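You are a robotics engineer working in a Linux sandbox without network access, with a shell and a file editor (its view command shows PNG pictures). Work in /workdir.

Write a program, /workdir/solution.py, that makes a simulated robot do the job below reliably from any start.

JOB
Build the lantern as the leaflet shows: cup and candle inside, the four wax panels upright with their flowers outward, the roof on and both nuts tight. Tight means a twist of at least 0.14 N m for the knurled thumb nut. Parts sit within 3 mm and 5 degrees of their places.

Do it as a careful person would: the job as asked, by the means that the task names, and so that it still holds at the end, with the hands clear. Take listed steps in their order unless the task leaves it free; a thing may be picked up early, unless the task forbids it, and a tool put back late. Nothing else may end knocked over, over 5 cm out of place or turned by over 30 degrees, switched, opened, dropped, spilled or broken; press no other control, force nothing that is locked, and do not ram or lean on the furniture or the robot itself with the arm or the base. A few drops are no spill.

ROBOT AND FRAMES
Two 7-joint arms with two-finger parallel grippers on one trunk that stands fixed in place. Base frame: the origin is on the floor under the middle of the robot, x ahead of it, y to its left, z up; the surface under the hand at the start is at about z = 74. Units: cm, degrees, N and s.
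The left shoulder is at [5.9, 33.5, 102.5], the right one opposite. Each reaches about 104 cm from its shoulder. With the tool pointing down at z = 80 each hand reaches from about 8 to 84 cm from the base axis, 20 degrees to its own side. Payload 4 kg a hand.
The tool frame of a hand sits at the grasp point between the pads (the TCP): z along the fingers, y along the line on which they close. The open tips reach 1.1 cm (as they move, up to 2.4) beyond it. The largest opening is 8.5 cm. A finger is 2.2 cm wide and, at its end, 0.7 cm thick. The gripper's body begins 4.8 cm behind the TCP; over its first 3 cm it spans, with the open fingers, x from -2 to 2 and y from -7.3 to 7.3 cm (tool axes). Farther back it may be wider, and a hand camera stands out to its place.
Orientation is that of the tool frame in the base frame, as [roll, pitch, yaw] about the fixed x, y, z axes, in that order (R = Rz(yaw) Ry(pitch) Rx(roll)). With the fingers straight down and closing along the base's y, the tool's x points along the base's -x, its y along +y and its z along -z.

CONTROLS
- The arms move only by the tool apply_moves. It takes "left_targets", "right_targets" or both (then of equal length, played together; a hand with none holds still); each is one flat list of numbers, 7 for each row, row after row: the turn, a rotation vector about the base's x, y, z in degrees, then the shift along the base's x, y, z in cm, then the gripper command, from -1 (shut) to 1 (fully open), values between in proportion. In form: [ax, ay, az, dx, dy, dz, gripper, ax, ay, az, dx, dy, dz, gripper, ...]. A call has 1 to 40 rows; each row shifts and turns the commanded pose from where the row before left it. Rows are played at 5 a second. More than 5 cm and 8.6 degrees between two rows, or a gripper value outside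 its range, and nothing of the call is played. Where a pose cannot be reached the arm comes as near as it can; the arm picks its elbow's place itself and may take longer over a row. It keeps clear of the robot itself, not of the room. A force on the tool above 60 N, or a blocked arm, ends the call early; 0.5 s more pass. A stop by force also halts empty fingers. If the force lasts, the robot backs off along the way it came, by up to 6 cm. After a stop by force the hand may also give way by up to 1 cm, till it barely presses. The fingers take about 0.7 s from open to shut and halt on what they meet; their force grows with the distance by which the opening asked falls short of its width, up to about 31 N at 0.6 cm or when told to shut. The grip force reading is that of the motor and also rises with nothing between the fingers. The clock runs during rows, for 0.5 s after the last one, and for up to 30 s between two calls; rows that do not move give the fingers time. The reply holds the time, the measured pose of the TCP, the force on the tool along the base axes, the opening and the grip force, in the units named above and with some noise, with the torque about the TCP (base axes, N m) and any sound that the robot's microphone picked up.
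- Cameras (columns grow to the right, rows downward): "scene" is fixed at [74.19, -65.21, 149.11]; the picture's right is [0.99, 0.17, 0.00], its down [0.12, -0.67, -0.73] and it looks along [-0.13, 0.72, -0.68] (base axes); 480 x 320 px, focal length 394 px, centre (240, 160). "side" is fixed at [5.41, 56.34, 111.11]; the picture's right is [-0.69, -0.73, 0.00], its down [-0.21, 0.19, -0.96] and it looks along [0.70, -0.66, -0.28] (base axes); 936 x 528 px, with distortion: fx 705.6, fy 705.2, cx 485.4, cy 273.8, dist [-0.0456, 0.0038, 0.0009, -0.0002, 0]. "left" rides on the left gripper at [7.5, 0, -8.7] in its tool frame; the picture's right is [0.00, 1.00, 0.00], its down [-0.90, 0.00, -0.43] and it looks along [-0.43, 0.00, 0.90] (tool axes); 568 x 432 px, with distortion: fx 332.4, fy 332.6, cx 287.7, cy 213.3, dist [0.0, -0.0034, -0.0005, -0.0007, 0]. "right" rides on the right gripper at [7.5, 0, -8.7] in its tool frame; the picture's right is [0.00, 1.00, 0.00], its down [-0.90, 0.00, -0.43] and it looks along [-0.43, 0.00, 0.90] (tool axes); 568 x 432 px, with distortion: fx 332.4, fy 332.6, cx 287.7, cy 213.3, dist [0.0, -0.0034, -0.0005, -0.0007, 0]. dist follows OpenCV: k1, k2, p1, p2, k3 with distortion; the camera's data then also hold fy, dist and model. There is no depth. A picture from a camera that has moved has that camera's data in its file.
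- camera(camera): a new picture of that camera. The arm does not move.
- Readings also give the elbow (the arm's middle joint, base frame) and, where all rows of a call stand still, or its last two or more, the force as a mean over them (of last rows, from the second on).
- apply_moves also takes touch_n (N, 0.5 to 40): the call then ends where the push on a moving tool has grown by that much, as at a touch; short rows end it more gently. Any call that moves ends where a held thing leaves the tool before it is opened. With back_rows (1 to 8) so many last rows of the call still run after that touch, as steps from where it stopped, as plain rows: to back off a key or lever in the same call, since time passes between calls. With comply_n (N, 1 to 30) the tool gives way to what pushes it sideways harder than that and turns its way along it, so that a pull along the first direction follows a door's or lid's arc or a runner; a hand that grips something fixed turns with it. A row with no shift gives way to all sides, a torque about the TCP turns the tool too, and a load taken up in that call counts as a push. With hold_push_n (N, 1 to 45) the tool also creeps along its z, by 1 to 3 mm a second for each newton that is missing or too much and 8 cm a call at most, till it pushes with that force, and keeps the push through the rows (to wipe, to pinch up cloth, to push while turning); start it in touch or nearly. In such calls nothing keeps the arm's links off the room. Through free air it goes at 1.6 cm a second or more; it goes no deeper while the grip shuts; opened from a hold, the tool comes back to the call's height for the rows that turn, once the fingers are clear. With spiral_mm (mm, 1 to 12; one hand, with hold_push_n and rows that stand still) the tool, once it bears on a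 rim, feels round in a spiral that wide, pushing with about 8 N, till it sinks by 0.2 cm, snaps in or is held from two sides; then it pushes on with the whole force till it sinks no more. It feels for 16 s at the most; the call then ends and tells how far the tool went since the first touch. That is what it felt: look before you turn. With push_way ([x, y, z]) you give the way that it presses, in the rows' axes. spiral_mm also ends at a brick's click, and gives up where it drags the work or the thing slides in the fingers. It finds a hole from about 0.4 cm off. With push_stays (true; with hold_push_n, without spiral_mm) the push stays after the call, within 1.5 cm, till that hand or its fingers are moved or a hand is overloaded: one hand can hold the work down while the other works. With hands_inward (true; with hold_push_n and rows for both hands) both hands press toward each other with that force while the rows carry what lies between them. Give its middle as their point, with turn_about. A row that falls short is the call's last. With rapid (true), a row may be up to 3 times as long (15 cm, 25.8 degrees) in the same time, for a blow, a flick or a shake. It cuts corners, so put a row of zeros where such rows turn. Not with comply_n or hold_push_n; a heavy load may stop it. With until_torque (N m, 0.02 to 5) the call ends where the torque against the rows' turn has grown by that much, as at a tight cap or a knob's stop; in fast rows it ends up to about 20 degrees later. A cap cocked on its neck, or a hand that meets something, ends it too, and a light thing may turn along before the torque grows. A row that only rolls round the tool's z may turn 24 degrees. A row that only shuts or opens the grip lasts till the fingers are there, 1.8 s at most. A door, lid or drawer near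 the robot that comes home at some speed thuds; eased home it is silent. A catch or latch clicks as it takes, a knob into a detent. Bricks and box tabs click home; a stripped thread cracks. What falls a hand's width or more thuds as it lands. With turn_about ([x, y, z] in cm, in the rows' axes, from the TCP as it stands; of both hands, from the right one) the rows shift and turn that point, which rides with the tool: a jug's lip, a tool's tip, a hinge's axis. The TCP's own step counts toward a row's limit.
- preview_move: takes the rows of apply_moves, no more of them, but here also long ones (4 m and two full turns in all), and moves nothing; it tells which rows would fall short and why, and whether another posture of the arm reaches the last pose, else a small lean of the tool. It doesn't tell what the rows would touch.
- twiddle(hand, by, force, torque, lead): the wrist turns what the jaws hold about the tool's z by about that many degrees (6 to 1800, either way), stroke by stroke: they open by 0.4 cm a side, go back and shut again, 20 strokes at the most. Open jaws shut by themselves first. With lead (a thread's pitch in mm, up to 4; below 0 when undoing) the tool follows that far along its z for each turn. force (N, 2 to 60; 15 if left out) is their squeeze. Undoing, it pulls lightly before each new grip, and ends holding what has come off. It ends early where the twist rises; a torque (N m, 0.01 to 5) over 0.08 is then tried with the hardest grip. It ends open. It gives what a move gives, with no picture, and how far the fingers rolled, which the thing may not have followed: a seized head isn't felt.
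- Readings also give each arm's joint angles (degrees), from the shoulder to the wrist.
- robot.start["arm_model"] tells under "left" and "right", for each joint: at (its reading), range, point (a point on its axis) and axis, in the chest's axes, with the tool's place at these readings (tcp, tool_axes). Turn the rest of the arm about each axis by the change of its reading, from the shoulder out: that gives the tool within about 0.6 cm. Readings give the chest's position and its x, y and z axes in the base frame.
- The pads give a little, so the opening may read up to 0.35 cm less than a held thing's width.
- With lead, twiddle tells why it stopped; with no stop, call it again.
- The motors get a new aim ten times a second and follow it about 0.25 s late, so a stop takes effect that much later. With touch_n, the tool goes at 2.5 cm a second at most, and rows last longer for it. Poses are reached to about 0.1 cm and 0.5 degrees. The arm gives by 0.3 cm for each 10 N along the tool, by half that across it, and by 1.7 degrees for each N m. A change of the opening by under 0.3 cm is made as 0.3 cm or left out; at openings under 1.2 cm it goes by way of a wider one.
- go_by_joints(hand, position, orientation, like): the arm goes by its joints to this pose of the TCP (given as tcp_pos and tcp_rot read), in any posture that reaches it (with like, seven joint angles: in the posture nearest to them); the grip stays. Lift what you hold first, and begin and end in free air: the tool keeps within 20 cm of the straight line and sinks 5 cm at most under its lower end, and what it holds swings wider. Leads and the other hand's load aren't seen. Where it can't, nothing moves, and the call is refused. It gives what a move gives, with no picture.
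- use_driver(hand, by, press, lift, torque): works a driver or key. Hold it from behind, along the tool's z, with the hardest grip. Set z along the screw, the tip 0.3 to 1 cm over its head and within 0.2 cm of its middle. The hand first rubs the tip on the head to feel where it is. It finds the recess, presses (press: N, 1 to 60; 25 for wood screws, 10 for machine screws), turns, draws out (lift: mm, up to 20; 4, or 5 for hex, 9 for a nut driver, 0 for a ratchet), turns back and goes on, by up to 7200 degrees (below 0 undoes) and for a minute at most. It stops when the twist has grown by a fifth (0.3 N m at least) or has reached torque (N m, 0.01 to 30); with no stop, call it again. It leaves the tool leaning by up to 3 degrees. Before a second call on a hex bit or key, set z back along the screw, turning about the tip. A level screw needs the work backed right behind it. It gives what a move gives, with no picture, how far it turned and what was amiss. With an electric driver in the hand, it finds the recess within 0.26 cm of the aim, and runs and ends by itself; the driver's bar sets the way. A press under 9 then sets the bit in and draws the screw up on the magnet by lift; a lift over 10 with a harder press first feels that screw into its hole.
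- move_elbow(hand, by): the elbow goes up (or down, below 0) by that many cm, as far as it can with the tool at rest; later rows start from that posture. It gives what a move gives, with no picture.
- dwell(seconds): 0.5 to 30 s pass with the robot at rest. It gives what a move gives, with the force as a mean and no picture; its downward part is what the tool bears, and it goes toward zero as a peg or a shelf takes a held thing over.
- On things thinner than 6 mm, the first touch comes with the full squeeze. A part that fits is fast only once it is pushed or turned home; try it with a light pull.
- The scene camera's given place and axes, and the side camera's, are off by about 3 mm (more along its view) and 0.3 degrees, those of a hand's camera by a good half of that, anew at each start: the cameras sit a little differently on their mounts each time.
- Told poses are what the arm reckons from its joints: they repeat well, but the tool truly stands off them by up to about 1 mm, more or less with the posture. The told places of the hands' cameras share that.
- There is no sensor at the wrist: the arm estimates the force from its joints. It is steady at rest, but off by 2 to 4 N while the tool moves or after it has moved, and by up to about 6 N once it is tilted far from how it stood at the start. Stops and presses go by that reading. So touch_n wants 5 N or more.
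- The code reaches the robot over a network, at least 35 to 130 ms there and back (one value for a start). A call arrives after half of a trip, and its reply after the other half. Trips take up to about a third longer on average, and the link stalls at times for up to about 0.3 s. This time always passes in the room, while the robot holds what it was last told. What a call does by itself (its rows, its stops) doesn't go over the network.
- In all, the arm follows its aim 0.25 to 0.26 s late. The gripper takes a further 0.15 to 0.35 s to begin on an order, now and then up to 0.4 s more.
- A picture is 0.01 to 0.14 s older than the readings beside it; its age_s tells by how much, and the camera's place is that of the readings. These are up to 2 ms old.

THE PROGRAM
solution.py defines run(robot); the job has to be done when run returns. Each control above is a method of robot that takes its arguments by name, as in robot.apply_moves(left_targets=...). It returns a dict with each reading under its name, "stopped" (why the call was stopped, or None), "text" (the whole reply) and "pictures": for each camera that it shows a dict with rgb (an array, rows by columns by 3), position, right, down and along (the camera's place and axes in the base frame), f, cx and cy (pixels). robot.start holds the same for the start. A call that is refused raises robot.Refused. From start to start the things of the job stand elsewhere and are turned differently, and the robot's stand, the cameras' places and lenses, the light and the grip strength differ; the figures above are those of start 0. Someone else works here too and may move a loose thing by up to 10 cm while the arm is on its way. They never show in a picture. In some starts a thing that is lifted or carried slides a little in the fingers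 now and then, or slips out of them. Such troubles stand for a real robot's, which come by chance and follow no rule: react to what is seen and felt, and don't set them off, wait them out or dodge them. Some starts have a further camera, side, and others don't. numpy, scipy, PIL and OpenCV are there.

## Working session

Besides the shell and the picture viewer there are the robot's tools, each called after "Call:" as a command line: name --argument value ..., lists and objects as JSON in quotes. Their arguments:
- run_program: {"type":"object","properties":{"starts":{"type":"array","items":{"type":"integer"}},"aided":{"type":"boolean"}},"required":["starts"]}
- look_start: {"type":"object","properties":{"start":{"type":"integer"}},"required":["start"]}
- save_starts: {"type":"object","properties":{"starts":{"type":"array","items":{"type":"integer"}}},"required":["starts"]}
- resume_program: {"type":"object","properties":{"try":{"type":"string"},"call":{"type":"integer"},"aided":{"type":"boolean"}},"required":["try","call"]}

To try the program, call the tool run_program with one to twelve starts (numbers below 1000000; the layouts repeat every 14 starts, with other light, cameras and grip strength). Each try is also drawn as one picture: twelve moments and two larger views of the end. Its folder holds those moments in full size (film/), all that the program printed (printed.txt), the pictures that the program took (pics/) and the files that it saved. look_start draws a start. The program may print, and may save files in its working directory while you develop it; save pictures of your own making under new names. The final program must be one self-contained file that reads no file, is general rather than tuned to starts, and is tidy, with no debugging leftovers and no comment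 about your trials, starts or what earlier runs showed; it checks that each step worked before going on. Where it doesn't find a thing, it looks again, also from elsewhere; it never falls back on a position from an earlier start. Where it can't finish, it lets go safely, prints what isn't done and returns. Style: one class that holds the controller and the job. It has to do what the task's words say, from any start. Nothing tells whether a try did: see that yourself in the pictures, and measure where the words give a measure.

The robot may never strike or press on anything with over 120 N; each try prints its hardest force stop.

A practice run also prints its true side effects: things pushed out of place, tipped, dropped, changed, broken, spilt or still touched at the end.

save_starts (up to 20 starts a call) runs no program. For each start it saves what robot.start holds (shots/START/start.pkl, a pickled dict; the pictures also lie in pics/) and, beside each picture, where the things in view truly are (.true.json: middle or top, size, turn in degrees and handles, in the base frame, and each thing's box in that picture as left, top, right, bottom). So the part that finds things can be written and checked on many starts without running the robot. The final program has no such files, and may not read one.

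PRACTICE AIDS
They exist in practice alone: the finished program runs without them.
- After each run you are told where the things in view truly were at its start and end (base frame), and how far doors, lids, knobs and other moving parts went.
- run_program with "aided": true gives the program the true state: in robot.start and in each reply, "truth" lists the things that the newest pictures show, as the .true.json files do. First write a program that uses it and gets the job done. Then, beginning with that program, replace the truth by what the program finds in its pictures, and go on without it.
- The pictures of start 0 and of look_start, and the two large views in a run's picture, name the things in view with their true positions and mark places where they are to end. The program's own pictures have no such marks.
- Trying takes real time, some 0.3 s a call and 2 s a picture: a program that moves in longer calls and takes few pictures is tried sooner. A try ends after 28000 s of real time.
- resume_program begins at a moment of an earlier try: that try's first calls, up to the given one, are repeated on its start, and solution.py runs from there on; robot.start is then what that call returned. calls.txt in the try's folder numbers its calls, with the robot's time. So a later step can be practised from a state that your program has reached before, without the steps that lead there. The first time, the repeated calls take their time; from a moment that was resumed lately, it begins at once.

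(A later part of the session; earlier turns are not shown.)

```bash
cd /workdir && sed -n 341,680p src/b_job.py
```

```text
        lengthwise = kind_of(name) != 'toppled panel'       # from above, the hand hides the ends of that
        slack = np.array(STRAYS[carrier].slack) * [lengthwise, 1, 1, 1, 1, kind.period > 0]
        starts = [self.where(name) @ start for start in STRAYS[carrier].starts]
        match = best_fit(views, kind.shape, starts, slack, self.shapes(name))
        if (name, carrier) == ('roof', None) and match.support < 0.6:
            propped = fit_propped(views, kind.shape, match.T, self.shapes(name))
            match = propped if propped.support > max(match.support + 0.15, 0.55) else match
        if match.support >= least:
            self.record(name, match.T, carrier)
        return match.support >= least

    def likely_places(self, views, name, least):
        """(score, pose) for places on the table that look like a thing and are not taken by another, the best first."""
        others = self.shapes(name, *self.carried_by(name))
        return [(score, T) for score, T in search(views, kind_of(name), WORK_MIDDLE, WORK_SPAN)
                if score > least and not (others and distance(joined(*others), put(T, [UP]))[0] < 0.7)]

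    def find_on_table(self, views, name):
        """Searches the whole table for a thing and tells whether it is there; clear edges make up for weak colours."""
        known = dict(self.things)
        for score, T in self.likely_places(views, name, 0.92 if name == 'leaflet' else 0.6):
            flipped = name in known and known[name].local[:3, 0] @ T[:3, 0] < 0
            self.record(name, T @ pose(turn=180 * flipped * UP))
            if name == 'leaflet' or self.sight(views, name, 0.25 if score > 0.73 else 0.55):
                return True
        self.things = known
        return False

    def find_dropped(self, views, name):
        """Looks from close by for a part that may have fallen over, and tells whether it is there."""
        kind, around = kind_of(name), self.shapes()
        for _, T in self.likely_places(views, name, 0.5)[:3]:
            hand = min(HANDS, key=lambda hand: self.span(hand, T))
            close = [altered(view, screens=around) for view in self.look_around(hand, T)]
            place = search(close, kind, T[:2, 3], 4, 0.2)[0][1][:3, 3]
            posture, match = fit_posture(close, kind, place, around)
            if match.support > 0.4:
                self.record(name.replace(kind, posture), match.T)
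                return True
        return False

    def find_toppled_panel(self, views, name):
        """Looks from close by for a panel that has fallen; its foot is the end that is nearer to where that was."""
        def places(views, centre, span):
            screened = [altered(view, screens=self.shapes('block')) for view in views]
            return [search(screened, 'toppled panel', centre, span, 0.3, rest)[0] for rest in RESTS]

        kind = 'toppled panel' if 'toppled panel' in self.origin else 'panel'
        foot = (self.where(self.origin[kind].carrier) @ self.origin[kind].local @ KINDS[kind].tipped)[:3, 3]
        _, T = max(places(views, foot, 15), key=itemgetter(0))
        close = self.look_around(min(HANDS, key=lambda hand: self.span(hand, T)), T)
        starts = [start @ pose(turn=turn * UP) for _, start in places(close, T[:2, 3], 5) for turn in (0, 90)]
        toppled = KINDS['toppled panel']
        match = best_fit(close, toppled.shape, starts, (0.7, 0.7, 0.7, 5, 10, 5), self.shapes())
        if match.support > 0.5 and match.count > 60:
            ends = match.T, match.T @ pose(turn=180 * UP)
            self.record('toppled ' + name, min(ends, key=lambda T: norm((T @ toppled.tipped)[:3, 3] - foot)))

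    def find_in_frame(self, views, name):
        """Looks for a part at its free seats in the frame and tells whether it is there."""
        for seat in self.free_seats(name, turns=[0]):
            self.record(name, self.where('frame') @ seat, 'frame')
            if self.sight(views, name, 0.45) and likeness(views, kind_of(name), self.where(name)) > 0.55:
                return True
            del self.things[name]
        return False

    def find_panels(self, views, names):
        """Finds the panels that stand in the block, more strictly once one of them may have toppled."""
        least = 0.5 if 'panel' in self.origin else 0.25
        for y in SLOTS:
            name = next((name for name in names if name not in self.things), None)
            if name:
                self.record(name, self.where('block') @ pose((0, y, SLOT_FLOOR)), 'block')
                if not (self.sight(views, name, least) and likeness(views, 'panel', self.where(name)) > 0.6):
                    del self.things[name]

    def face_panel(self, views, name):
        """Turns what is known of a panel to agree with the side that has the flowers; tells whether that shows."""
        T = self.where(name)
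        (front, front_area), (back, back_area) = [flower_share(views, T, side, self.shapes(name)) for side in (-1, 1)]
        if max(front_area, back_area) < 100:
            return False
        if (front < 0.08) if front_area > back_area else (back > 0.08):
            self.record(name, T @ pose(turn=180 * UP), self.things[name].carrier)
        return True

    def take_stock(self, views):
        """Finds the things anew, except the parts that are fitted, and tells whether none is missing."""
        self.things = {name: self.things[name] for name in ('frame', *self.done) if self.done}
        if not self.find_on_table(views, 'frame'):
            return False
        names = [name for name in ('leaflet', 'block', 'roof', 'cup', 'candle', *NUTS) if name not in self.done]
        panels = [name for name in PANELS if name not in self.done]
        handled = [name for name in self.next_parts() if kind_of(name) in self.origin]
        toppling = [name for name in handled if kind_of(name) in FALLEN]
        beside = [altered(view, screens=self.shapes()) for view in views]
        for name in names:
            if name not in toppling:
                self.find_on_table(beside, name)
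        if 'block' in self.things:
            self.find_panels(views, panels)
        for name in handled:
            found = (name in self.things or (name in toppling and self.find_dropped(beside, name))
                     or self.find_in_frame(views, name))
            if not found and name in PANELS:
                self.find_toppled_panel(views, name)
        for name in panels:
            if name in self.things and not self.face_panel(views, name):
                del self.things[name]
        return len(self.things) == 1 + len(self.done + names + panels)

    def survey(self):
        """Looks over the table from above, from more places if something is not found."""
        views = []
        self.park_both()
        for lookouts in LOOKOUTS:
            for hand, places in lookouts.items():
                self.park(other_hand(hand))
                self.set_fingers(hand, FULL_OPENING)
                for reach, angle, lean in places:
                    place = self.shoulder[hand] + reach * toward(angle)
                    self.travel(hand, downward((*place[:2], HIGH), angle, lean), HIGH)
                    views.append(self.look(hand))
                if hand not in self.mount:
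                    self.mount[hand] = self.calibrate_roughly(views[-len(places):])
            if self.take_stock(views):
                break
        self.table = table_outline(views)

    def check_load(self, view, hand):
        """Measures how the load sits between the pads, in which it may have slid down or twisted."""
        name, pads = self.load(hand), self.tool(hand) @ pose((0, 0, 1.2))
        kind, T, around = kind_of(name), self.where(name), self.shapes(name)
        shape, turn = KINDS[kind].shape, 3.0 if kind == 'roof' else 0.0
        if kind != 'panel':
            slack, starts = (0.2, 0.1, 0, 0.3, 1, turn), [raised(T, -drop) for drop in (0, 0.6, 1.2)]
            slide = T[2, 3] - best_fit([view], shape, starts, (0, 0.1, 0.5, 0, 0, turn), around, pads).T[2, 3]
        elif self.opening(hand) > PANEL_HALF:      # held by its edges, about which it may have swung
            slack, slide, pads = (0.1, 0.15, 0.5, 5, 0.5, 0.5), 0.0, pose(pads[:3, 3], turn_of(T))
            starts = [pads @ pose(turn=(swing, 0, 0)) @ inv(pads) @ T for swing in range(-24, 25, 8)]
            T = best_fit([view], shape, starts, slack, around, pads).T
        else:
            slack = (0.05, 0.05, 0, 0.2, 1.5, 0.2)
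            T = fit([view], shape, T, slack, around, pads).T
            slide = panel_slide(view, T)
        match = fit([view], shape, raised(T, -slide if abs(slide) > 0.2 else 0), slack, around, pads)
        if match.support >= 0.35:
            self.record(name, match.T, hand)
        elif match.count > 40:
            raise Trouble(f'the {name} does not sit right in the fingers')

    def inspect(self, hand, name, seat):
        """Checks from two places that a part which was just let go sits in its seat."""
        tool, middle = self.tool(hand), self.where('frame')[:3, 3]
        side = np.sign(tool[:3, 1] @ (middle + toward(self.azimuth(hand, tool) + 180) - tool[:3, 3]))
        views = [self.look(hand)]
        self.travel(hand, raised(tool @ pose((0, 8 * side, 0)), max(self.free_level(hand) - tool[2, 3], 0)))
        views.append(self.look(hand))
        self.sight_carrier(views, 'frame')
        if not self.sight(views, name):
            raise Trouble(f'the {name} does not show in its seat')
        if kind_of(name) == 'panel':
            self.face_panel(views, name)
        error = inv(seat) @ self.things[name].local
        centre = KINDS[kind_of(name)].height / 2 * UP
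        if norm(put(error, centre) - centre) > PARTS[kind_of(name)].leeway or norm(turn_of(error)) > 5:
            raise Trouble(f'the {name} does not sit as it should')

    def sight_carrier(self, views, name):
        """Refines the pose of the block or the frame, which goes by its roof once that is on."""
        marker = 'roof' if name == 'frame' and 'roof' in self.done else name
        before = self.where(marker)
        match = fit(views, KINDS[marker].shape, before, STRAYS[None].slack, self.shapes(marker))
        if match.support < 0.3:
            raise Trouble(f'the {name} is no longer where it was')
        self.record(name, match.T @ inv(before) @ self.where(name))

    def sight_stud(self, view, seat):
        """Corrects the frame's place by the stud of one seat."""
        stud = self.where('frame') @ pose((*seat[:2, 3], 0))
        match = fit([view], STUD, stud, (0.15, 0.15, 0, 0, 0, 0), self.shapes('frame'), reaches=(5, 3, 2))
        if match.support > 0.5:
            self.record('frame', match.T @ inv(stud) @ self.where('frame'))

    def find_holes(self, hand):
        """Finds which corners of the held roof have the holes."""
        self.move(hand, self.within_reach(hand, raised(self.tool(hand), 3.0)), 1.0)
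        view = self.look(hand)
        self.check_load(view, hand)
        roof = self.where('roof')
        contrast = spot_contrast(view, put(roof, at_height(POST * CORNERS, ROOF_PLATE / 2)), 0.12, 0.7)
        if contrast[1::2].max() > contrast[::2].max():
            self.record('roof', roof @ pose(turn=90 * UP), hand)

    # ------------------------------------------------------------ planning

    def grips(self, name, leans):
        """The poses in which the tool can hold a part."""
        part, T = PARTS[kind_of(name)], self.where(name)
        for lean, hold, heading in product(leans, part.holds, part.headings):
            cosine, sine, _ = toward(lean)
            dip = (PAD_HALF_WIDTH - PAD_ROUNDING) * abs(sine) + PAD_ROUNDING * (1 - cosine)
            tips = np.r_[hold, part.tips + dip] + 0.55 * (part.top - part.tips) * sine * toward(heading)
            yield T @ drawn_back(downward(tips, heading, lean), tip_reach(part.width))

    def hover_over(self, name, grip, gap=3.0):
        """The pose behind a grip in which the finger tips stand clear of the part by a gap."""
        return drawn_back(grip, KINDS[kind_of(name)].height - PARTS[kind_of(name)].tips + gap)

    def strain(self, hand, T):
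        """A cost that grows toward the arm's limits. A hand that leans forward needs more of its last joint."""
        wrist, spin = self.to_wrist(hand, T), self.spin(hand, T) * (1 + 1.5 * max(T[2, 0], 0))
        return (spin / 110) ** 4 + (max(norm(wrist) - 64, 32 - wrist[0], 0) / 5) ** 2

    def good_grips(self, name, leans=(0,)):
        """(cost, hand, grip) for each grip that a hand reaches without touching other things."""
        beneath = [other for other in self.things if self.top_of(other) < self.where(name)[2, 3] + 0.2]
        obstacles = joined(*self.shapes(name, *beneath))
        for grip in self.grips(name, leans):
            hover = self.hover_over(name, grip)
            hands = [hand for hand in HANDS if self.reaches(hand, grip, hover)]
            room = min(self.clearance(T, opening_for(name), obstacles) for T in (grip, hover)) if hands else 0
            repeats = sum(norm(grip - tried) < 1 for tried in self.tried)
            cost = 3 * max(2.0 - room, 0) ** 2 + (180 - tilt_of(grip)) / 5 + 2 * repeats
            yield from ((cost + self.strain(hand, grip), hand, grip) for hand in hands if room > 0.2)

    def free_seats(self, name, turns=None):
        """The poses in the frame that a part may take: at the seat that it is in, or else at the empty ones."""
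        part = PARTS[kind_of(name)]
        users = [[other for other in self.carried_by('frame') if kind_of(other) == kind_of(name)
                  and norm(self.things[other].local[:2, 3] - seat[:2, 3]) < 2] for seat in part.seats]
        wanted = [name] if [name] in users else []
        return [seat @ pose(turn=turn * UP) for seat, user in zip(part.seats, users) if user == wanted
                for turn in turns or part.turns]

    def ways_to_fit(self, name):
        """(cost, hand, name, grip, seat) for each way to take a part and seat it with one hand."""
        kind, frame = kind_of(name), self.where('frame')
        for (cost, hand, grip), seat in product(self.good_grips(name), self.free_seats(name)):
            hold = inv(self.where(name)) @ grip
            heading = bearing(hold[:3, 0])
            end = frame @ seat @ pose(turn=-heading * (kind != 'panel') * UP) @ hold
            if (hand in self.calibrated and self.reaches(hand, end, raised(end, rise_over(kind, seat)))
                    and (kind != 'roof' or abs(wrap(4 * heading)) < 1)):
                yield cost + self.strain(hand, end), hand, name, grip, seat

    def ways_to_slot(self, name, leans):
        """(cost, hand, grip, slot) for each way to take a panel and stand it in an empty slot of the block."""
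        panel, obstacles = self.where(name) @ KINDS[kind_of(name)].tipped, joined(*self.shapes(name))
        taken = np.array([self.things[other].local[1, 3] for other in self.carried_by('block')])
        slots = [pose((0, y, SLOT_FLOOR), turn * UP) for y in SLOTS for turn in (0, 180) if all(abs(taken - y) > 2)]
        for (cost, hand, grip), slot in product(self.good_grips(name, leans), slots):
            end = self.where('block') @ slot @ inv(panel) @ grip
            way = [self.hover_over('panel', end), *straight(end, raised(end, rise_over('panel', slot)), 3.0)]
            if tilt_of(end) > 138 and self.reaches(hand, *way) and self.strain(hand, end) < 3:
                room = min(self.clearance(T, opening_for(name), obstacles) for T in way)
                if room > 0.3:
                    yield cost + self.strain(hand, end) + 1 / room + (180 - tilt_of(end)) / 5, hand, grip, slot

    def gaps(self, name, points):
        """The distances, seen from above, between points and a thing on the table."""
        x, y, _ = np.moveaxis(put(inv(self.where(name)), points), -1, 0)
        half = {'frame': (5.7, 5.7), 'roof': (5.8, 5.8), 'block': (4.8, 9.2), 'leaflet': (21, 10)}.get(name)
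        if half is None:
            return np.hypot(x, y) - KINDS[kind_of(name)].radius
        y = y - 10 * (name == 'leaflet')
        return np.hypot(np.maximum(abs(x) - half[0], 0), np.maximum(abs(y) - half[1], 0))

    def free_places(self, name):
        """Poses on the table, clear of the other things, where a thing can be set down; with their gaps."""
        kind = KINDS[kind_of(name)]
        step, turns = 1.0, (0, -14, 14, -28, 28, 45) if kind.period else [0]
        if kind_of(name) in LYING:
            step, turns = 3.0, range(0, 360, 30)
        grid = floor_grid(WORK_MIDDLE, WORK_SPAN, step)[..., :2].reshape(-1, 2)
        grid = grid[np.max(grid @ self.table[:, :2].T + self.table[:, 2], 1) < -max(kind.radius, 6.0)]
        if 'leaflet' in self.things:
            grid = grid[put(inv(self.where('leaflet')), at_height(grid, TABLE_Z))[:, 1] < 0]
        others = [other for other in self.carried_by(None) if other != name]
        for turn in turns:
            turned = pose(turn=(bearing(self.where(name)[:3, 0]) + turn) * UP)
            points = at_height(grid, TABLE_Z)[:, None] + put(turned, footprint(kind_of(name)))
            gaps = np.min([self.gaps(other, points) for other in others], (0, 2))
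            yield from ((pose((*place, TABLE_Z)) @ turned, gap) for place, gap in zip(grid, gaps) if gap > 1.5)

    def lift_needed(self, name, goal):
        """How high a thing has to be lifted to pass straight to a goal; a hand that swings far needs more room."""
        start = self.where(name)
        if tilt_of(start) > 4:
            return self.free_height(name)
        ends = [put(T, footprint(kind_of(name))) for T in (start, goal)]
        path = np.linspace(*ends, 2 + int(norm(goal[:3, 3] - start[:3, 3]) / 1.5))[1:]
        swings = norm(turn_of(goal @ inv(start))) > 50
        met = [other for other in self.carried_by(None)
               if other != name and self.gaps(other, path).min() < (8.0 if swings and other != 'leaflet' else 0.8)]
        tops = [self.top_of(each) - TABLE_Z for other in met for each in (other, *self.carried_by(other))]
        return LOW_LIFT + max([2.0 * swings, *tops])

    def ways_to_move(self, name, worth, leans=LEANS, tipped=pose()):
        """(name, hand, grip, goal, lift) for moves of a thing to free places on the table, the best first.

        worth(pose) is the cost of a place, or None to rule it out; tipped is the pose on the thing that rests there.
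        """
        def level(grip):
            hold = inv(start @ tipped) @ grip
            return tilt_of(hold) > 120 and abs(hold[2, 1]) < 0.05

        def fits(hand, grip, end, lift):
            up, over = raised(grip, lift), raised(end, lift)
            if not (self.reaches(hand, end, over) and self.strain(hand, end) < 3
                    and self.clearance(end, opening, obstacles) > 1):
                return False
            return all(self.reaches(hand, T, leeway=3.0) and self.clearance(T, opening, obstacles) > 0.2
                       for T in (self.hover_over(name, end), *straight(up, over, 4.0, self.swing(hand, up, over))))

        start, obstacles = self.where(name), joined(*self.shapes(name))
        opening, highest = opening_for(name), self.free_height(name)
        grips = [(hand, grip) for _, hand, grip in sorted(self.good_grips(name, leans), key=itemgetter(0))
                 if self.strain(hand, grip) < 3 and level(grip)][:12]
        if not grips:
            return
        places = [(cost + 3 * max(3.5 - gap, 0) ** 2 + norm(T[:3, 3] - start[:3, 3])
                   + 0.05 * norm(turn_of(T @ inv(start))), T @ inv(tipped))
                  for T, gap in self.free_places(name) if (cost := worth(T)) is not None]
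        places = [(cost, T, lift) for cost, T in sorted(places, key=itemgetter(0))[:1500]
                  if (lift := self.lift_needed(name, T)) <= highest]
        for _, goal, lift in sorted(places, key=lambda place: place[0] + 2 * place[2]):
            yield from islice(((name, hand, grip, goal, lift) for hand, grip in grips
                               if fits(hand, grip, goal @ inv(start) @ grip, lift)), 1)

    def supposing(self, places, answer):
        """What answer() would be if things stood in other places on the table, or (None) were gone."""
        known = self.things
        gone = [name for name, T in places.items() if T is None]
        self.things = {name: Record(carrier=None, local=places[name]) if name in places else thing
                       for name, thing in known.items() if name not in gone and thing.carrier not in gone}
        result = answer()
        self.things = known
        return result
```

```bash
cd /workdir && sed -n 681,1001p src/b_job.py
```

```text
    def leading_to(self, wanted, moves, gone=()):
        """Those of some moves after which wanted() would hold even if they end a bit off, with some things gone."""
        for name, hand, grip, goal, lift in islice(moves, 100):
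            stray = pose((0.15, 0.15, 0), 4 * (KINDS[kind_of(name)].period > 0) * UP)
            ends = goal, goal @ stray, goal @ inv(stray)
            if all(self.supposing({name: T, **dict.fromkeys(gone)}, wanted) for T in ends):
                yield name, hand, grip, goal, lift

    def detours(self, name, moves, worth=None):
        """Moves that open a way for moves() of a thing: its own to a place of some worth, or those of other parts."""
        def handy(T):
            return 0 if self.crew(T) and not any(np.round(T[:2, 3]) % 3) else None

        def opened():
            return any(moves())

        yield from self.leading_to(opened, self.ways_to_move(name, worth or handy))
        others = [other for other in self.carried_by(None) if kind_of(other) in PARTS and other not in (name, 'frame')]
        for group in chain(combinations(others, 1), combinations(others, 2)):
            if self.supposing(dict.fromkeys(group), opened):
                yield from self.leading_to(opened, self.ways_to_move(group[0], handy), group[1:])

    def way_in(self, hand, carrier, seat):
        """The poses of the load on its carrier on the way into a seat: the start, then stages of (way, force).

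        A panel is a close fit between two posts, so it goes into the frame with one corner first.
        """
        name = self.load(hand)
        entry = BLOCK_TOP if carrier == 'block' else PARTS[kind_of(name)].entry
        depth = entry - seat[2, 3]
        home = [(raised(seat, min(depth, 0.3)), 0.4), (raised(seat, -0.45), 0.12)]
        if (kind_of(name), carrier) != ('panel', 'frame'):
            return raised(seat, depth + 0.3), [([(raised(seat, max(depth - 0.5, 0.3)), 0.15), *home], TOUCH)]
        side = np.sign((self.where('frame') @ seat)[:3, 0] @ (self.shoulder[hand] - self.where('frame')[:3, 3]))

        def tipped(outward, down, angle):
            crossing = pose((side * (PANEL_HALF + outward), 0, depth), (0, side * angle, 0))
            return seat @ crossing @ pose((-side * PANEL_HALF, 0, -down))

        return tipped(-0.17, -0.3, 8), [([(tipped(-0.17, 0.36, 8), 0.15)], TOUCH),
                                        ([(tipped(0.12, 0.36, 8), 0.1), (tipped(0.14, 0.95, 5), 0.15),
                                          (tipped(0, 1.4, 0), 0.15)], TOUCH + 2), (home, TOUCH + 3)]

    # ------------------------------------------------------------ handling

    def pick(self, hand, name, grip):
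        """Looks at a part from close by, takes it and checks that it is between the pads."""
        part = PARTS[kind_of(name)]
        hold = inv(self.where(name)) @ grip
        self.tried.append(grip)
        self.park(other_hand(hand))
        self.set_fingers(hand, opening_for(name))
        self.travel(hand, self.hover_over(name, grip))
        for doubt in (0.0, 0.3, 0.3):
            before = grip
            if not self.sight([self.look(hand)], name):
                raise Trouble(f'the {name} is no longer where it was')
            T = self.where(name)
            if self.things[name].carrier == 'block':    # gripped at its full lean, a panel would jam in its slot
                T = T @ pose(turn=(-0.4 * np.degrees(T[2, 1]), 0, 0))
            grip = T @ hold
            if norm(grip[:3, 3] - before[:3, 3]) < doubt:
                break
            self.move(hand, self.hover_over(name, grip, 1.5), 1.0)
        arrived = self.approach(hand, grip)
        if arrived:
            self.set_fingers(hand, 0)
        if not (arrived and -0.3 < self.opening(hand) - part.width < (0.7 if kind_of(name) in LYING else 0.2)):
            self.let_go(hand, name)
            raise Trouble(f'the fingers missed the {name}')
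        if self.things[name].carrier != 'frame':
            self.origin[kind_of(name)] = self.things[name]
        error = inv(self.tool(hand)) @ grip
        centred = pose(error[:3, 3] * [1, 0, 1], turn_of(error) * [0, 1, 0])
        self.record(name, self.tool(hand) @ centred @ inv(hold), hand)

    def let_go(self, hand, name):
        """Opens the fingers and draws them clear of a part."""
        held = self.opening(hand) if self.finger_order[hand] == -1 else 0
        self.set_fingers(hand, max(opening_for(name), held + 2 * FINGER_PLAY))
        clear = self.within_reach(hand, self.hover_over(name, self.tool(hand)))
        self.play(hand, self.rows(hand, straight(self.tool(hand), clear, 1.0)) + self.still(hand))

    def set_down(self, hand, goal, lift):
        """Carries the load at a height to a pose on the table and leaves it there."""
        name = self.load(hand)
        end = goal @ inv(self.things[name].local)
        self.travel(hand, raised(end, lift), end[2, 3] + lift)
        self.feel(hand, [(raised(end, 0.6), 0.5), (raised(end, -0.3), 0.15)], TOUCH * (4 if name == 'frame' else 2))
        if self.where(name)[2, 3] - goal[2, 3] > 1.2:
            self.check_load(self.look(hand), hand)
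        if self.where(name)[2, 3] - goal[2, 3] > 1.2:
            raise Trouble(f'something is in the way of the {name}')
        self.record(name, goal)
        self.origin[kind_of(name)] = self.things[name]
        self.let_go(hand, name)

    def shift(self, name, moves, worth=None):
        """Makes the first of moves() of a thing on the table, or else a move that opens a way for one."""
        for part, hand, grip, goal, lift in chain(moves(), self.detours(name, moves, worth)):
            self.pick(hand, part, grip)
            self.set_down(hand, goal, lift)
            return
        raise NoWay(f'there is no way to put the {name} where it is needed')

    def seat(self, hand, carrier, seat):
        """Carries the load to a seat in the frame or the block and lowers it in, taking aim anew if it sticks."""
        name = self.load(hand)
        kind = kind_of(name)
        rise = rise_over(kind, seat)
        aside = pose((-3.5 if kind == 'roof' else 0, 0, 0))
        for nudge in NUDGES:
            self.travel(hand, raised(self.where(carrier) @ seat @ inv(self.things[name].local), rise) @ aside)
            view = self.look(hand)
            self.check_load(view, hand)
            self.sight_carrier([view], carrier)
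            if kind == 'nut':
                self.sight_stud(view, seat)
            hold = self.things[name].local
            aim = pose(self.tool(hand)[:3, :2] @ nudge) @ self.where(carrier)
            start, stages = self.way_in(hand, carrier, seat)
            self.move(hand, raised(aim @ seat @ inv(hold), rise - 0.3))
            if self.approach(hand, aim @ start @ inv(hold), hold[:3, 3]):
                for way, force in stages:
                    if self.feel(hand, [(aim @ T @ inv(hold), pace) for T, pace in way], force):
                        break
            if self.where(name)[2, 3] - (aim @ seat)[2, 3] < PARTS[kind].short:
                return
            self.move(hand, raised(self.tool(hand), (aim @ start)[2, 3] - self.where(name)[2, 3]), 0.5)
        raise Trouble(f'the {name} does not go into its seat')

    def slot_in(self, hand, slot):
        """Leaves the held panel in a slot of the block."""
        name = self.load(hand)
        self.origin['panel'] = Record(carrier='block', local=slot)
        self.seat(hand, 'block', slot)
        self.things[name] = self.origin['panel']
        self.origin.pop('toppled panel', None)
        self.let_go(hand, name)

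    def put_back(self, hand):
        """Returns the load to where it was taken from."""
        name = self.load(hand)
        origin = self.origin[kind_of(name)]
        if origin.carrier is None:
            self.set_down(hand, origin.local, self.free_height(name))
        else:
            self.slot_in(hand, origin.local)

    def put_aside(self, hand):
        """Stands the load on the roomiest free place away from where the hand is."""
        name = self.load(hand)
        lift = self.free_height(name)
        for T, _ in sorted(self.free_places(name), key=itemgetter(1), reverse=True):
            if hand in self.crew(T) and norm((T - self.tool(hand))[:2, 3]) > 8 and self.lift_needed(name, T) <= lift:
                self.set_down(hand, T, lift)
                return
        raise NoWay(f'there is no free place for the {name}')

    def tighten(self, hand):
        """Runs a nut down its stud and tells whether it came to rest with the twist that the job asks for."""
        def resists(angle, torque):
            stopped = self.order('twiddle', hand=hand, by=angle, force=20.0, torque=torque, lead=NUT_PITCH)
            self.finger_order[hand] = 2 * self.opening(hand) / FULL_OPENING - 1
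            return 'torque' in (stopped or '')

        part = PARTS['nut']
        slide = self.tool(hand)[2, 3] - (TABLE_Z + part.seats[0][2, 3] + part.tips + tip_reach(part.width))
        if slide > 0.25:
            self.set_fingers(hand, part.width + FINGER_PLAY)
            self.move(hand, raised(self.tool(hand), -slide), 0.2)
        return any(resists(1800.0, SNUG) and (resists(120.0, TIGHT) or resists(60.0, SNUG)) for _ in range(6))

    # ------------------------------------------------------------ the job

    def place_frame(self, passing_on):
        """Moves the frame until a hand that takes each panel reaches all round it.

        With passing_on, one panel that both hands take will do, as the others can go by way of its slot.
        """
        def takers():
            hands = [{hand for _, hand, _ in self.good_grips(name)} for name in PANELS if name in self.things]
            return [set(HANDS)] if passing_on and set(HANDS) in hands else hands

        def serves():
            return all(self.crew(self.where('frame'), 6.5) & hands for hands in takers())

        def worth(T):
            crew, helpers = self.crew(T, 6.5), self.crew(T, 0.8)
            return 4 * (2 - len(crew)) + 8 * (2 - len(helpers)) if all(crew & hands for hands in needed) else None

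        needed = self.supposing({'frame': None}, takers)
        while not self.done and not serves():
            self.shift('frame', lambda: self.leading_to(serves, self.ways_to_move('frame', worth)))

    def ready_frame(self):
        """Brings the frame within reach while it is empty, and calibrates the hands that reach it."""
        try:
            self.place_frame(passing_on=False)
        except NoWay:
            self.place_frame(passing_on=True)
        for hand in sorted(self.crew(self.where('frame')) - self.calibrated):
            self.calibrate(hand)

    def pass_on(self, name):
        """Moves a panel to an empty slot of the block from which the other hand can fit it."""
        for _, hand, grip, slot in sorted(self.ways_to_slot(name, [0]), key=itemgetter(0)):
            if self.supposing({name: self.where('block') @ slot}, lambda: any(self.ways_to_fit(name))):
                self.pick(hand, name, grip)
                self.slot_in(hand, slot)
                return
        raise NoWay(f'there is no way to fit the {name}')

    def fetch(self, name):
        """Sets a part down where a hand that reaches its seat can take it."""
        def worth(T):
            return 0 if hands & self.crew(T, 2.5) else 6 if hands & self.crew(T) else None

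        crews = [self.crew(self.where('frame') @ seat) for seat in self.free_seats(name)]
        hands = self.calibrated & set().union(*crews)
        self.shift(name, lambda: self.leading_to(lambda: any(self.ways_to_fit(name)), self.ways_to_move(name, worth)))

    def tip(self, name):
        """Tips a fallen part toward standing, a panel into the block, or else lays it where there is room for that."""
        def cramp(T):
            return 10 * (not self.crew(T, 3)) + 3 * max(9 - self.gaps('frame', T[:3, 3]), 0)

        def tippings():
            for turn in [0] if KINDS[kind_of(name)].period else range(0, 360, 30):
                yield from self.ways_to_move(name, cramp, [TIPPING_LEAN], pose(turn=turn * UP) @ tipped)

        def slottings():
            return list(self.ways_to_slot(name, PANEL_LEANS))

        def worth(T):
            grip = T @ hold
            handy = any(self.reaches(hand, grip) and self.strain(hand, grip) < 1 for hand in HANDS)
            return 0 if handy and self.clearance(drawn_back(grip, 3), opening_for(name), obstacles) > 1.5 else None

        obstacles, tipped = joined(*self.shapes(name)), KINDS[kind_of(name)].tipped
        hold = inv(self.where(name)) @ next(self.grips(name, [TIPPING_LEAN]))
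        if kind_of(name) != 'toppled panel':
            self.shift(name, tippings, worth)
        elif ways := slottings():
            _, hand, grip, slot = cheapest(ways)
            self.pick(hand, name, grip)
            self.record(name.replace('toppled ', ''), self.where(name) @ tipped, hand)
            del self.things[name]
            self.slot_in(hand, slot)
        else:
            self.shift(name, lambda: self.leading_to(slottings, self.ways_to_move(name, worth, PANEL_LEANS)))

    def install(self, hand, name, grip, seat):
        """Takes a part to its seat in the frame and checks that it sits there."""
        kind, threaded = kind_of(name), self.on_stud(name)
        self.pick(hand, name, grip)
        if not KINDS[kind].period:
            self.record(name, pose(self.where(name)[:3, 3], bearing(grip[:3, 0]) * UP), hand)
        if kind == 'roof':
            self.find_holes(hand)
            _, seat = cheapest((self.strain(hand, self.where('frame') @ each @ inv(self.things[name].local)), each)
                               for each in self.free_seats(name))
        if not threaded:
            self.seat(hand, 'frame', seat)
        if kind == 'nut':
            seat = pose((*seat[:2, 3], POST_TOP + ROOF_PLATE))
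        self.record(name, self.where('frame') @ seat, 'frame')
        tight = kind != 'nut' or self.tighten(hand)
        self.let_go(hand, name)
        if not tight:
            raise Trouble(f'the {name} does not get tight')
        self.inspect(hand, name, seat)
        self.record(name, self.where('frame') @ seat, 'frame')
        self.done.append(name)

    def empty_hands(self):
        for hand in filter(self.load, HANDS):
            try:
                self.put_back(hand)
            except Trouble as trouble:
                print(f'Setback: {trouble}.')
            if self.load(hand):
                self.put_aside(hand)

    def fit_parts(self):
        """Fits the parts that are left, the handiest first. It ends early once it has tipped a fallen one."""
        while names := self.next_parts():
            if ways := [way for name in names if name in self.things for way in self.ways_to_fit(name)]:
                self.install(*cheapest(ways)[1:])
            elif lying := [name for name in self.things if kind_of(name) in LYING]:
                self.tip(lying[0])
                return
            elif names[0] in PANELS:
                self.pass_on(names[0])
            else:
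                self.fetch(names[0])

    def build(self):
        rounds = dead_ends = 0
        while self.next_parts() and rounds < ROUNDS and dead_ends < DEAD_ENDS:
            rounds += 1
            try:
                self.empty_hands()
                self.survey()
                self.ready_frame()
                self.fit_parts()
            except (Trouble, self.robot.Refused) as trouble:
                dead_ends += isinstance(trouble, NoWay)
                print(f'Setback: {trouble}.')
        try:
            self.empty_hands()
            self.park_both()
        except (Trouble, self.robot.Refused) as trouble:
            print(f'The hands could not be put away: {trouble}.')
        undone = [name for step in STEPS for name in step if name not in self.done]
        print('Not done: ' + ', '.join(undone) + '.' if undone else 'The lantern is built.')


def run(robot):
    LanternBuilder(robot).build()
```

```bash
cd /workdir && cat dev/exp_chaos.py; cat dev/lg.sh; ls runs/039_start3 | head; grep -n -i -E "setback|chaos|slip" runs/039_start3/log.txt | head -40; echo; grep -n -i -E "setback|chaos|slip" runs/039_start8/log.txt | head -20
```

```text
# dev: loads are let slip on purpose, now and then, early in a carry
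ROUNDS = 30
_CH = Record(rng=None, armed=False, count=0)
_pick0 = LanternBuilder.pick
def _pick(self, hand, name, grip):
    if _CH.rng is None: _CH.rng = np.random.default_rng(int(abs(self.readings['left_joint angles'][0] * 1000 + self.readings['clock'] * 10)))
    _pick0(self, hand, name, grip)
    _CH.armed = _CH.count < 7 and _CH.rng.random() < {'panel': 0.0, 'nut': 0.5, 'roof': 0.5, 'frame': 0.3, 'cup': 0.35, 'candle': 0.35}.get(kind_of(name), 0.15) and not self.on_stud(name)
LanternBuilder.pick = _pick
_play0 = LanternBuilder.play
def _play(self, hand, rows, **options):
    name = self.load(hand)
    if name and _CH.armed and len(rows) > 2 and not options:
        _CH.armed = False; _CH.count += 1
        rise = np.cumsum([r[5] for r in rows])
        low = [i for i in range(len(rows) - 2) if rise[:i + 1].max() < 3.6] or [0]
        k = _CH.rng.choice(low); g = min(2 * (self.opening(hand) + 0.45) / FULL_OPENING - 1, 1)
        rows = [list(r) for r in rows]
        if rise.max() > 4: rows = [[0, 0, 0, 0, 0, 0.5 * rows[0][5], -1]] + [[*rows[0][:5], 0.5 * rows[0][5], -1]] + rows[1:]
        for r in rows[k:]: r[6] = g
        _w(f'  CHAOS {name} row {k} of {len(rows)}')
        self.order('apply_moves', **{hand + '_targets': [float(x) for r in rows[:40] for x in r]})
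        rows = self.still(hand)
        _play0(self, hand, [[0, 0, 0, 0, 0, 1.0, g]] * 0 + rows) if rise.max() > 4 else (self.things.pop(name), _play0(self, hand, [[0, 0, 0, 0, 0, 2.0, g]] * 2 + rows))
        raise Trouble(f'chaos {name}')
    return _play0(self, hand, rows, **options)
LanternBuilder.play = _play
#!/bin/sh
# lg.sh RUNPREFIX  : compact log
sed -e 's/\(VIEW [0-9]*\) .*/\1/' -e 's/  */ /g' -e 's/, /,/g' /workdir/runs/$1*/log.txt
calls.txt
film
film.png
log.txt
pics
printed.txt
solution.py
views.pkl
138:  CHAOS candle row 2 of 5
141:  ! set_down: chaos candle
142:  ! shift: chaos candle
448:  ! set_down: the roof slipped out of the fingers
595:  CHAOS nut 2 row 0 of 20
598:  ! seat: the nut 2 slipped out of the fingers
599:  ! install: the nut 2 slipped out of the fingers
705:  CHAOS nut 2 row 0 of 22
708:  ! seat: the nut 2 slipped out of the fingers
709:  ! install: the nut 2 slipped out of the fingers
780:  CHAOS nut 2 row 0 of 22
783:  ! seat: the nut 2 slipped out of the fingers
784:  ! install: the nut 2 slipped out of the fingers

139:  CHAOS cup row 0 of 15
142:  ! seat: the cup slipped out of the fingers
143:  ! install: the cup slipped out of the fingers
241:  ! seat: the cup slipped out of the fingers
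242:  ! install: the cup slipped out of the fingers
```

```bash
cd /workdir && cat dev/harness.py; cat dev/rv.py
```

```text
# ---- dev harness (not part of the final program)
import pickle, traceback, time as _time
np.set_printoptions(suppress=True, linewidth=200, precision=2)
_LOG = open('log.txt', 'w'); _VIEWS = []; _B = [None]; _N = [0]
_SH={'lantern frame':'frame','candle cup':'cup','votive candle':'candle','flower wax panel':'panel','lantern roof':'roof','knurled thumb nut':'nut','slotted panel block':'block','lantern leaflet':'leaflet'}
def _w(*a):
    print(*a, file=_LOG); _LOG.flush()
def _f(a):
    if isinstance(a, np.ndarray) and a.shape == (4, 4):
        return f'<{a[:3,3]} y{bearing(a[:3,0]):.1f} t{min(tilt_of(a),180-tilt_of(a)):.1f}>'
    if isinstance(a, Record): return 'rec'
    if isinstance(a, (list, tuple)) and a and isinstance(a[0], Record): return f'{len(a)} recs'
    if isinstance(a, float): return f'{a:.2f}'
    if callable(a): return 'fn'
    return str(a)
_fit0 = fit
def fit(views, shape, T, slack, *a, **k):
    r = _fit0(views, shape, T, slack, *a, **k)
    kind = next((n for n, q in KINDS.items() if q.shape is shape), 'other')
    _w(f'      fit {kind} sup {r.support:.2f} n {r.count} d {r.T[:3,3]-T[:3,3]} r {turn_of(r.T@inv(T))} -> {_f(r.T)}')
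    return r
_fm0 = fit_mount
def fit_mount(*a):
    r = _fm0(*a); _w(f'      mount sup {r.support:.2f} {r.mount[:3,3]} {turn_of(r.mount)} frame {_f(r.T)}'); return r
class _Robot:
    def __init__(s, robot): s._r = robot; s.start = robot.start
    def __getattr__(s, name):
        f = getattr(s._r, name)
        if not callable(f) or name == 'Refused': return f
        def g(**k):
            r = f(**k); _N[0] += 1
            if name == 'camera':
                b = _B[0]; tr = r.get('truth') or []
                tr = tr['things'] if isinstance(tr, dict) else tr
                _VIEWS.append(dict(hand=k['camera'], picture=r['pictures'][k['camera']], readings={q: v for q, v in b.readings.items() if q not in ('pictures', 'truth')},
                                   things={n: b.where(n) for n in b.things}, carriers={n: t.carrier for n, t in b.things.items()}, mount=dict(b.mount), truth=tr, call=_N[0]))
                _w(f'    #{_N[0]} VIEW {len(_VIEWS)-1}', ' '.join(f"{_SH.get(t['name'])}{t['centre']}y{t['yaw']:.0f}" + (f"t{t['tilt']}" if t.get('tilt') else '') for t in tr))
            else:
                h = k.get('hand') or ('left' if 'left_targets' in k else 'right')
                n = len(k.get(h + '_targets', [])) // 7
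                if h + '_tcp_pos' in r:
                    _w(f"    #{_N[0]} {name[:5]} {h[0]} n{n} t{r['clock']} p{r[h+'_tcp_pos']} r{r[h+'_tcp_rot']} F{r[h+'_wrist_force']} w{r[h+'_gripper_width']} g{r[h+'_gripper_force']} J3,7 {r[h+'_joint angles'][2]},{r[h+'_joint angles'][6]}", 'TOUCH' if 'as was asked' in (r['stopped'] or '') else (r['stopped'] or '')[:250], f"L{_f(_B[0].where(_B[0].load(h)) if 0 else pose(r[h+'_tcp_pos'], Rotation.from_euler('xyz', r[h+'_tcp_rot'], degrees=True).as_rotvec(degrees=True)) @ _B[0].things[_B[0].load(h)].local)}" if _B[0].load(h) else '')
                extra = [l for l in r['text'].split('\n') if not l.startswith(('left_', 'right_', 'clock', 'chest', 'stopped in row', 'left joints', 'right joints'))]
                if extra: _w('        TEXT', ' | '.join(extra)[:900])
            return r
        return g
def _trace(name):
    f = getattr(LanternBuilder, name)
    def g(self, *a, **k):
        _w(f'  > {name}', *[_f(x) for x in a])
        try: r = f(self, *a, **k)
        except Trouble as e:
            _w(f'  ! {name}: {e}'); raise
        if r is not None and not isinstance(r, (list, Record)): _w(f'  < {name}', _f(r))
        return r
    setattr(LanternBuilder, name, g)
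for _n in ('survey', 'pick', 'shift', 'seat', 'install', 'let_go', 'tighten', 'ready_frame', 'calibrate', 'put_back', 'inspect', 'set_down', 'tip', 'find_dropped', 'find_toppled_panel', 'pass_on'):
    if hasattr(LanternBuilder, _n): _trace(_n)
ROUNDS = 14
_ps0 = panel_slide
def panel_slide(*a):
    r = _ps0(*a); _w(f'      slide {r:.2f}'); return r
_fs0 = flower_share
def flower_share(*a):
    r = _fs0(*a); _w(f'      flowers side {a[2]} {r[0]:.2f} area {r[1]:.0f}'); return r
_insp = LanternBuilder.inspect
def _inspect(self, hand, name, seat):
    try: _insp(self, hand, name, seat)
    finally:
        if name in self.things:
            er = inv(seat) @ self.things[name].local; c = KINDS[kind_of(name)].height / 2 * UP
            _w(f'  INSPECT {name} {put(er, c) - c} {turn_of(er)}')
LanternBuilder.inspect = _inspect
def _verdict(robot):
    seen = {}
    for cam in ('scene',):
        tr = robot.camera(camera=cam).get('truth') or []
        tr = tr['things'] if isinstance(tr, dict) else tr
    _w('FINAL', ' '.join(f"{_SH.get(t['name'])}{t['centre']}y{t['yaw']:.0f}" + (f"t{t['tilt']}" if t.get('tilt') else '') for t in tr))
def run(robot):
    b = _B[0] = LanternBuilder(_Robot(robot)); t = _time.process_time()
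    try: b.build()
    except Exception:
        _w(traceback.format_exc()); print(traceback.format_exc()[-400:])
    _verdict(robot)
    _w('END', b.done, 'cpu', _time.process_time() - t, {n: _f(b.where(n)) for n in b.things})
    for v in _VIEWS:
        v['picture'] = dict(v['picture']); v['picture']['rgb'] = cv2.imencode('.png', v['picture']['rgb'])[1]
    pickle.dump(_VIEWS, open('views.pkl', 'wb'))
_fp0 = fit_posture
def fit_posture(*a):
    global fit
    f = fit; fit = _fit0
    try: r = _fp0(*a)
    finally: fit = f
    _w(f'      POSTURE {r[0]} sup {r[1].support:.2f} {_f(r[1].T)}'); return r
"""helpers to replay logged views"""
import sys,pickle,json,glob; sys.path.insert(0,'/workdir/dev')
import sol as S
from sol import *
from PIL import Image
np.set_printoptions(suppress=True,linewidth=170,precision=3)
def load(run):
    d=sorted(glob.glob(f'/workdir/runs/{run}*'))[0]
    V=pickle.load(open(d+'/views.pkl','rb'))
    for e in V: e['picture']['rgb']=cv2.imdecode(e['picture']['rgb'],1)
    return V
def tool(e):
    h=e['hand']; T=pose(e['readings'][h+'_tcp_pos']); T[:3,:3]=Rotation.from_euler('xyz',e['readings'][h+'_tcp_rot'],degrees=True).as_matrix(); return T
def view(e,mount=None):
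    return make_view(e['picture'],tool(e),e['mount'].get(e['hand'],np.eye(4)) if mount is None else mount,e['readings'][e['hand']+'_gripper_width'])
def shapes(e,*but): return [moved(KINDS[kind_of(n)].shape,T) for n,T in e['things'].items() if n not in but]
def overlay(v,items,z=2,gain=1.0):
    im=cv2.resize(np.clip(v.rgb*gain,0,255).astype(np.uint8),None,fx=z,fy=z,interpolation=cv2.INTER_CUBIC)
    for shape,around in items:
        l=outline(v,shape,around); e,f=find_edges(v,l,2)
        for p,q,ok in zip(l.pixels,e,f):
            cv2.circle(im,tuple(np.round(((p+.5)*z-.5)*16).astype(int)),16,(0,255,0) if ok and norm(p-q)<.8 else (255,0,0),-1,cv2.LINE_AA,4)
    return im
def crop(im,c,z,w,h):
    u,v=(np.array(c)*z).astype(int); im=np.pad(im,((h,h),(w,w),(0,0))); u=np.clip(u,0,im.shape[1]-2*w); v=np.clip(v,0,im.shape[0]-2*h)
    return im[v+h-h//2:v+h+h//2,u+w-w//2:u+w+w//2]
def sheet(ims,nc,fn='/tmp/a.png',w=1500):
    while len(ims)%nc: ims.append(np.zeros_like(ims[0]))
    im=Image.fromarray(np.vstack([np.hstack(ims[i:i+nc]) for i in range(0,len(ims),nc)]))
    if im.width>w: im=im.resize((w,im.height*w//im.width),Image.LANCZOS)
    im.save(fn)
def raw(V,idx,nc=3,w=1500):
    ims=[]
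    for i in idx:
        im=V[i]['picture']['rgb'].copy(); cv2.putText(im,str(i),(4,22),0,.8,(255,255,0),2); ims.append(im)
    sheet(ims,nc,w=w)
if __name__=='__main__':
    raw(load(sys.argv[1]),[int(a) for a in sys.argv[2].split(',')],int(sys.argv[3]) if len(sys.argv)>3 else 3)
```

```bash
cd /workdir && dev/lg.sh 039_start8 | sed -n 140,262p | grep -v "fit panel\|flowers" | cut -c1-230 | awk 'NR<8 || /cup|VIEW|!|>/' | tail -60; cat runs/039_start3/printed.txt | head -20; grep -n "does not sit right" runs/039_start*/log.txt
```

```text
 #64 apply r n15 t132.6 p[58.4,1.37,87.65] r[-180.0,-0.3,-3.3] F[-0.6,-0.8,-0.2] w4.88 g0.1 J3,7 1.2,-36.0 L<[58.42 1.37 84.67] y-3.6 t0.1>
 #65 apply r n1 t134.0 p[58.4,1.36,87.66] r[-180.0,-0.3,-3.3] F[-0.6,-0.8,-0.3] w0.0 g21.5 J3,7 1.2,-36.0 L<[58.42 1.36 84.68] y-3.6 t0.1>
 ! seat: the cup slipped out of the fingers
 ! install: the cup slipped out of the fingers
 > survey
 #66 apply r n15 t137.5 p[47.16,-33.53,104.0] r[-179.8,0.0,-0.2] F[-0.4,0.6,-0.6] w0.0 g21.1 J3,7 3.7,1.9 
 #67 apply l n9 t139.9 p[51.9,13.94,105.95] r[-180.0,-11.8,-22.9] F[-0.5,-0.1,-0.9] w8.5 g0.0 J3,7 -14.0,-4.0 
 #68 VIEW 20
 #70 VIEW 21
 #74 VIEW 22
 #76 VIEW 23
 fit frame sup 0.78 n 598 d [0.05 0.14 0. ] r [ 0. -0. 1.62] -> <[58.45 1.34 74. ] y86.6 t0.0>
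 fit block sup 0.56 n 681 d [ 0.16 -0.01 0. ] r [-0. 0. 1.73] -> <[50.16 21.19 74. ] y136.7 t0.0>
 fit roof sup 0.92 n 311 d [-0.19 -0.09 0. ] r [ 0. 0. -2.71] -> <[84.21 -4.09 74. ] y27.3 t0.0>
 fit cup sup 0.68 n 76 d [ 0.34 0.17 -0. ] r [-0. 0. -0.] -> <[41.94 6.17 74. ] y-0.0 t0.0>
 fit candle sup 0.83 n 109 d [-0.16 0.33 0. ] r [-0. -0. -0.] -> <[ 72.24 -22.87 74. ] y-0.0 t0.0>
 fit nut sup 0.92 n 160 d [-0.14 -0.01 0. ] r [ 0. -0. -0.] -> <[60.66 11.99 74. ] y-0.0 t0.0>
 fit nut sup 0.92 n 137 d [ 0.21 -0.06 -0. ] r [0. 0. 0.] -> <[71.81 13.54 74. ] y0.0 t0.0>
 #79 VIEW 24
 #81 VIEW 25
 #83 VIEW 26
 #86 VIEW 27
 #88 VIEW 28
 #90 VIEW 29
 fit frame sup 0.78 n 1361 d [0.05 0.12 0. ] r [ 0. -0. 1.44] -> <[58.45 1.32 74. ] y86.4 t0.0>
 fit block sup 0.57 n 1289 d [ 0.19 -0.02 0. ] r [-0. 0. 1.64] -> <[50.19 21.18 74. ] y136.6 t0.0>
 fit roof sup 0.91 n 736 d [-0.19 -0.09 0. ] r [-0. 0. -2.73] -> <[84.21 -4.09 74. ] y27.3 t0.0>
 fit cup sup 0.67 n 147 d [-0.06 0.11 -0. ] r [ 0. 0. -0.] -> <[41.94 6.11 74. ] y-0.0 t0.0>
 fit candle sup 0.84 n 190 d [0.21 0.33 0. ] r [-0. -0. -0.] -> <[ 72.21 -22.87 74. ] y-0.0 t0.0>
 fit nut sup 0.87 n 342 d [-0.15 -0.03 -0. ] r [0. 0. 0.] -> <[60.65 11.97 74. ] y0.0 t0.0>
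 fit nut sup 0.92 n 241 d [-0.18 -0.05 -0. ] r [0. 0. 0.] -> <[71.82 13.55 74. ] y0.0 t0.0>
 > ready_frame
 > install left cup <[41.94 6.11 76.96] y-60.0 t0.0> <[0. 0. 0.9] y-90.0 t0.0>
 > pick left cup <[41.94 6.11 76.96] y-60.0 t0.0>
 #94 VIEW 30
 fit cup sup 0.89 n 110 d [-0.12 -0.01 -0. ] r [ 0. 0. -0.] -> <[41.82 6.11 74. ] y-0.0 t0.0>
 #96 VIEW 31
 fit cup sup 0.86 n 112 d [-0.01 0.01 -0. ] r [-0. 0. 0.] -> <[41.81 6.12 74. ] y-0.0 t0.0>
 > seat left frame <[0. 0. 0.9] y-90.0 t0.0>
 ! seat: the cup slipped out of the fingers
 ! install: the cup slipped out of the fingers
 > survey
 #105 VIEW 32
 #107 VIEW 33
 #110 VIEW 34
 #112 VIEW 35
 fit frame sup 0.79 n 599 d [0.08 0.13 0. ] r [ 0. -0. 1.57] -> <[58.48 1.33 74. ] y86.6 t0.0>
 fit block sup 0.54 n 688 d [ 0.17 -0.04 0. ] r [-0. 0. 1.8] -> <[50.17 21.16 74. ] y136.8 t0.0>
 fit roof sup 0.90 n 311 d [-0.2 -0.1 -0. ] r [ 0. 0. -2.7] -> <[84.2 -4.1 74. ] y27.3 t0.0>
 fit candle sup 0.82 n 110 d [-0.15 0.3 0. ] r [-0. -0. 0.] -> <[ 72.25 -22.9 74. ] y0.0 t0.0>
 fit nut sup 0.88 n 139 d [ 0.22 -0.05 -0. ] r [-0. 0. 0.] -> <[71.82 13.55 74. ] y0.0 t0.0>
 fit nut sup 0.90 n 161 d [-0.12 -0.03 0. ] r [ 0. -0. 0.] -> <[60.68 11.97 74. ] y0.0 t0.0>
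Setback: chaos candle.
Setback: the roof does not sit right in the fingers.
Setback: the roof does not sit right in the fingers.
Setback: the roof slipped out of the fingers.
Setback: the nut 2 slipped out of the fingers.
Setback: the nut 2 is no longer where it was.
Setback: the nut 2 slipped out of the fingers.
Setback: the nut 2 slipped out of the fingers.
The lantern is built.
runs/039_start3/log.txt:433:  ! set_down: the roof does not sit right in the fingers
runs/039_start3/log.txt:434:  ! shift: the roof does not sit right in the fingers
runs/039_start3/log.txt:444:  ! set_down: the roof does not sit right in the fingers
runs/039_start3/log.txt:445:  ! put_back: the roof does not sit right in the fingers
```

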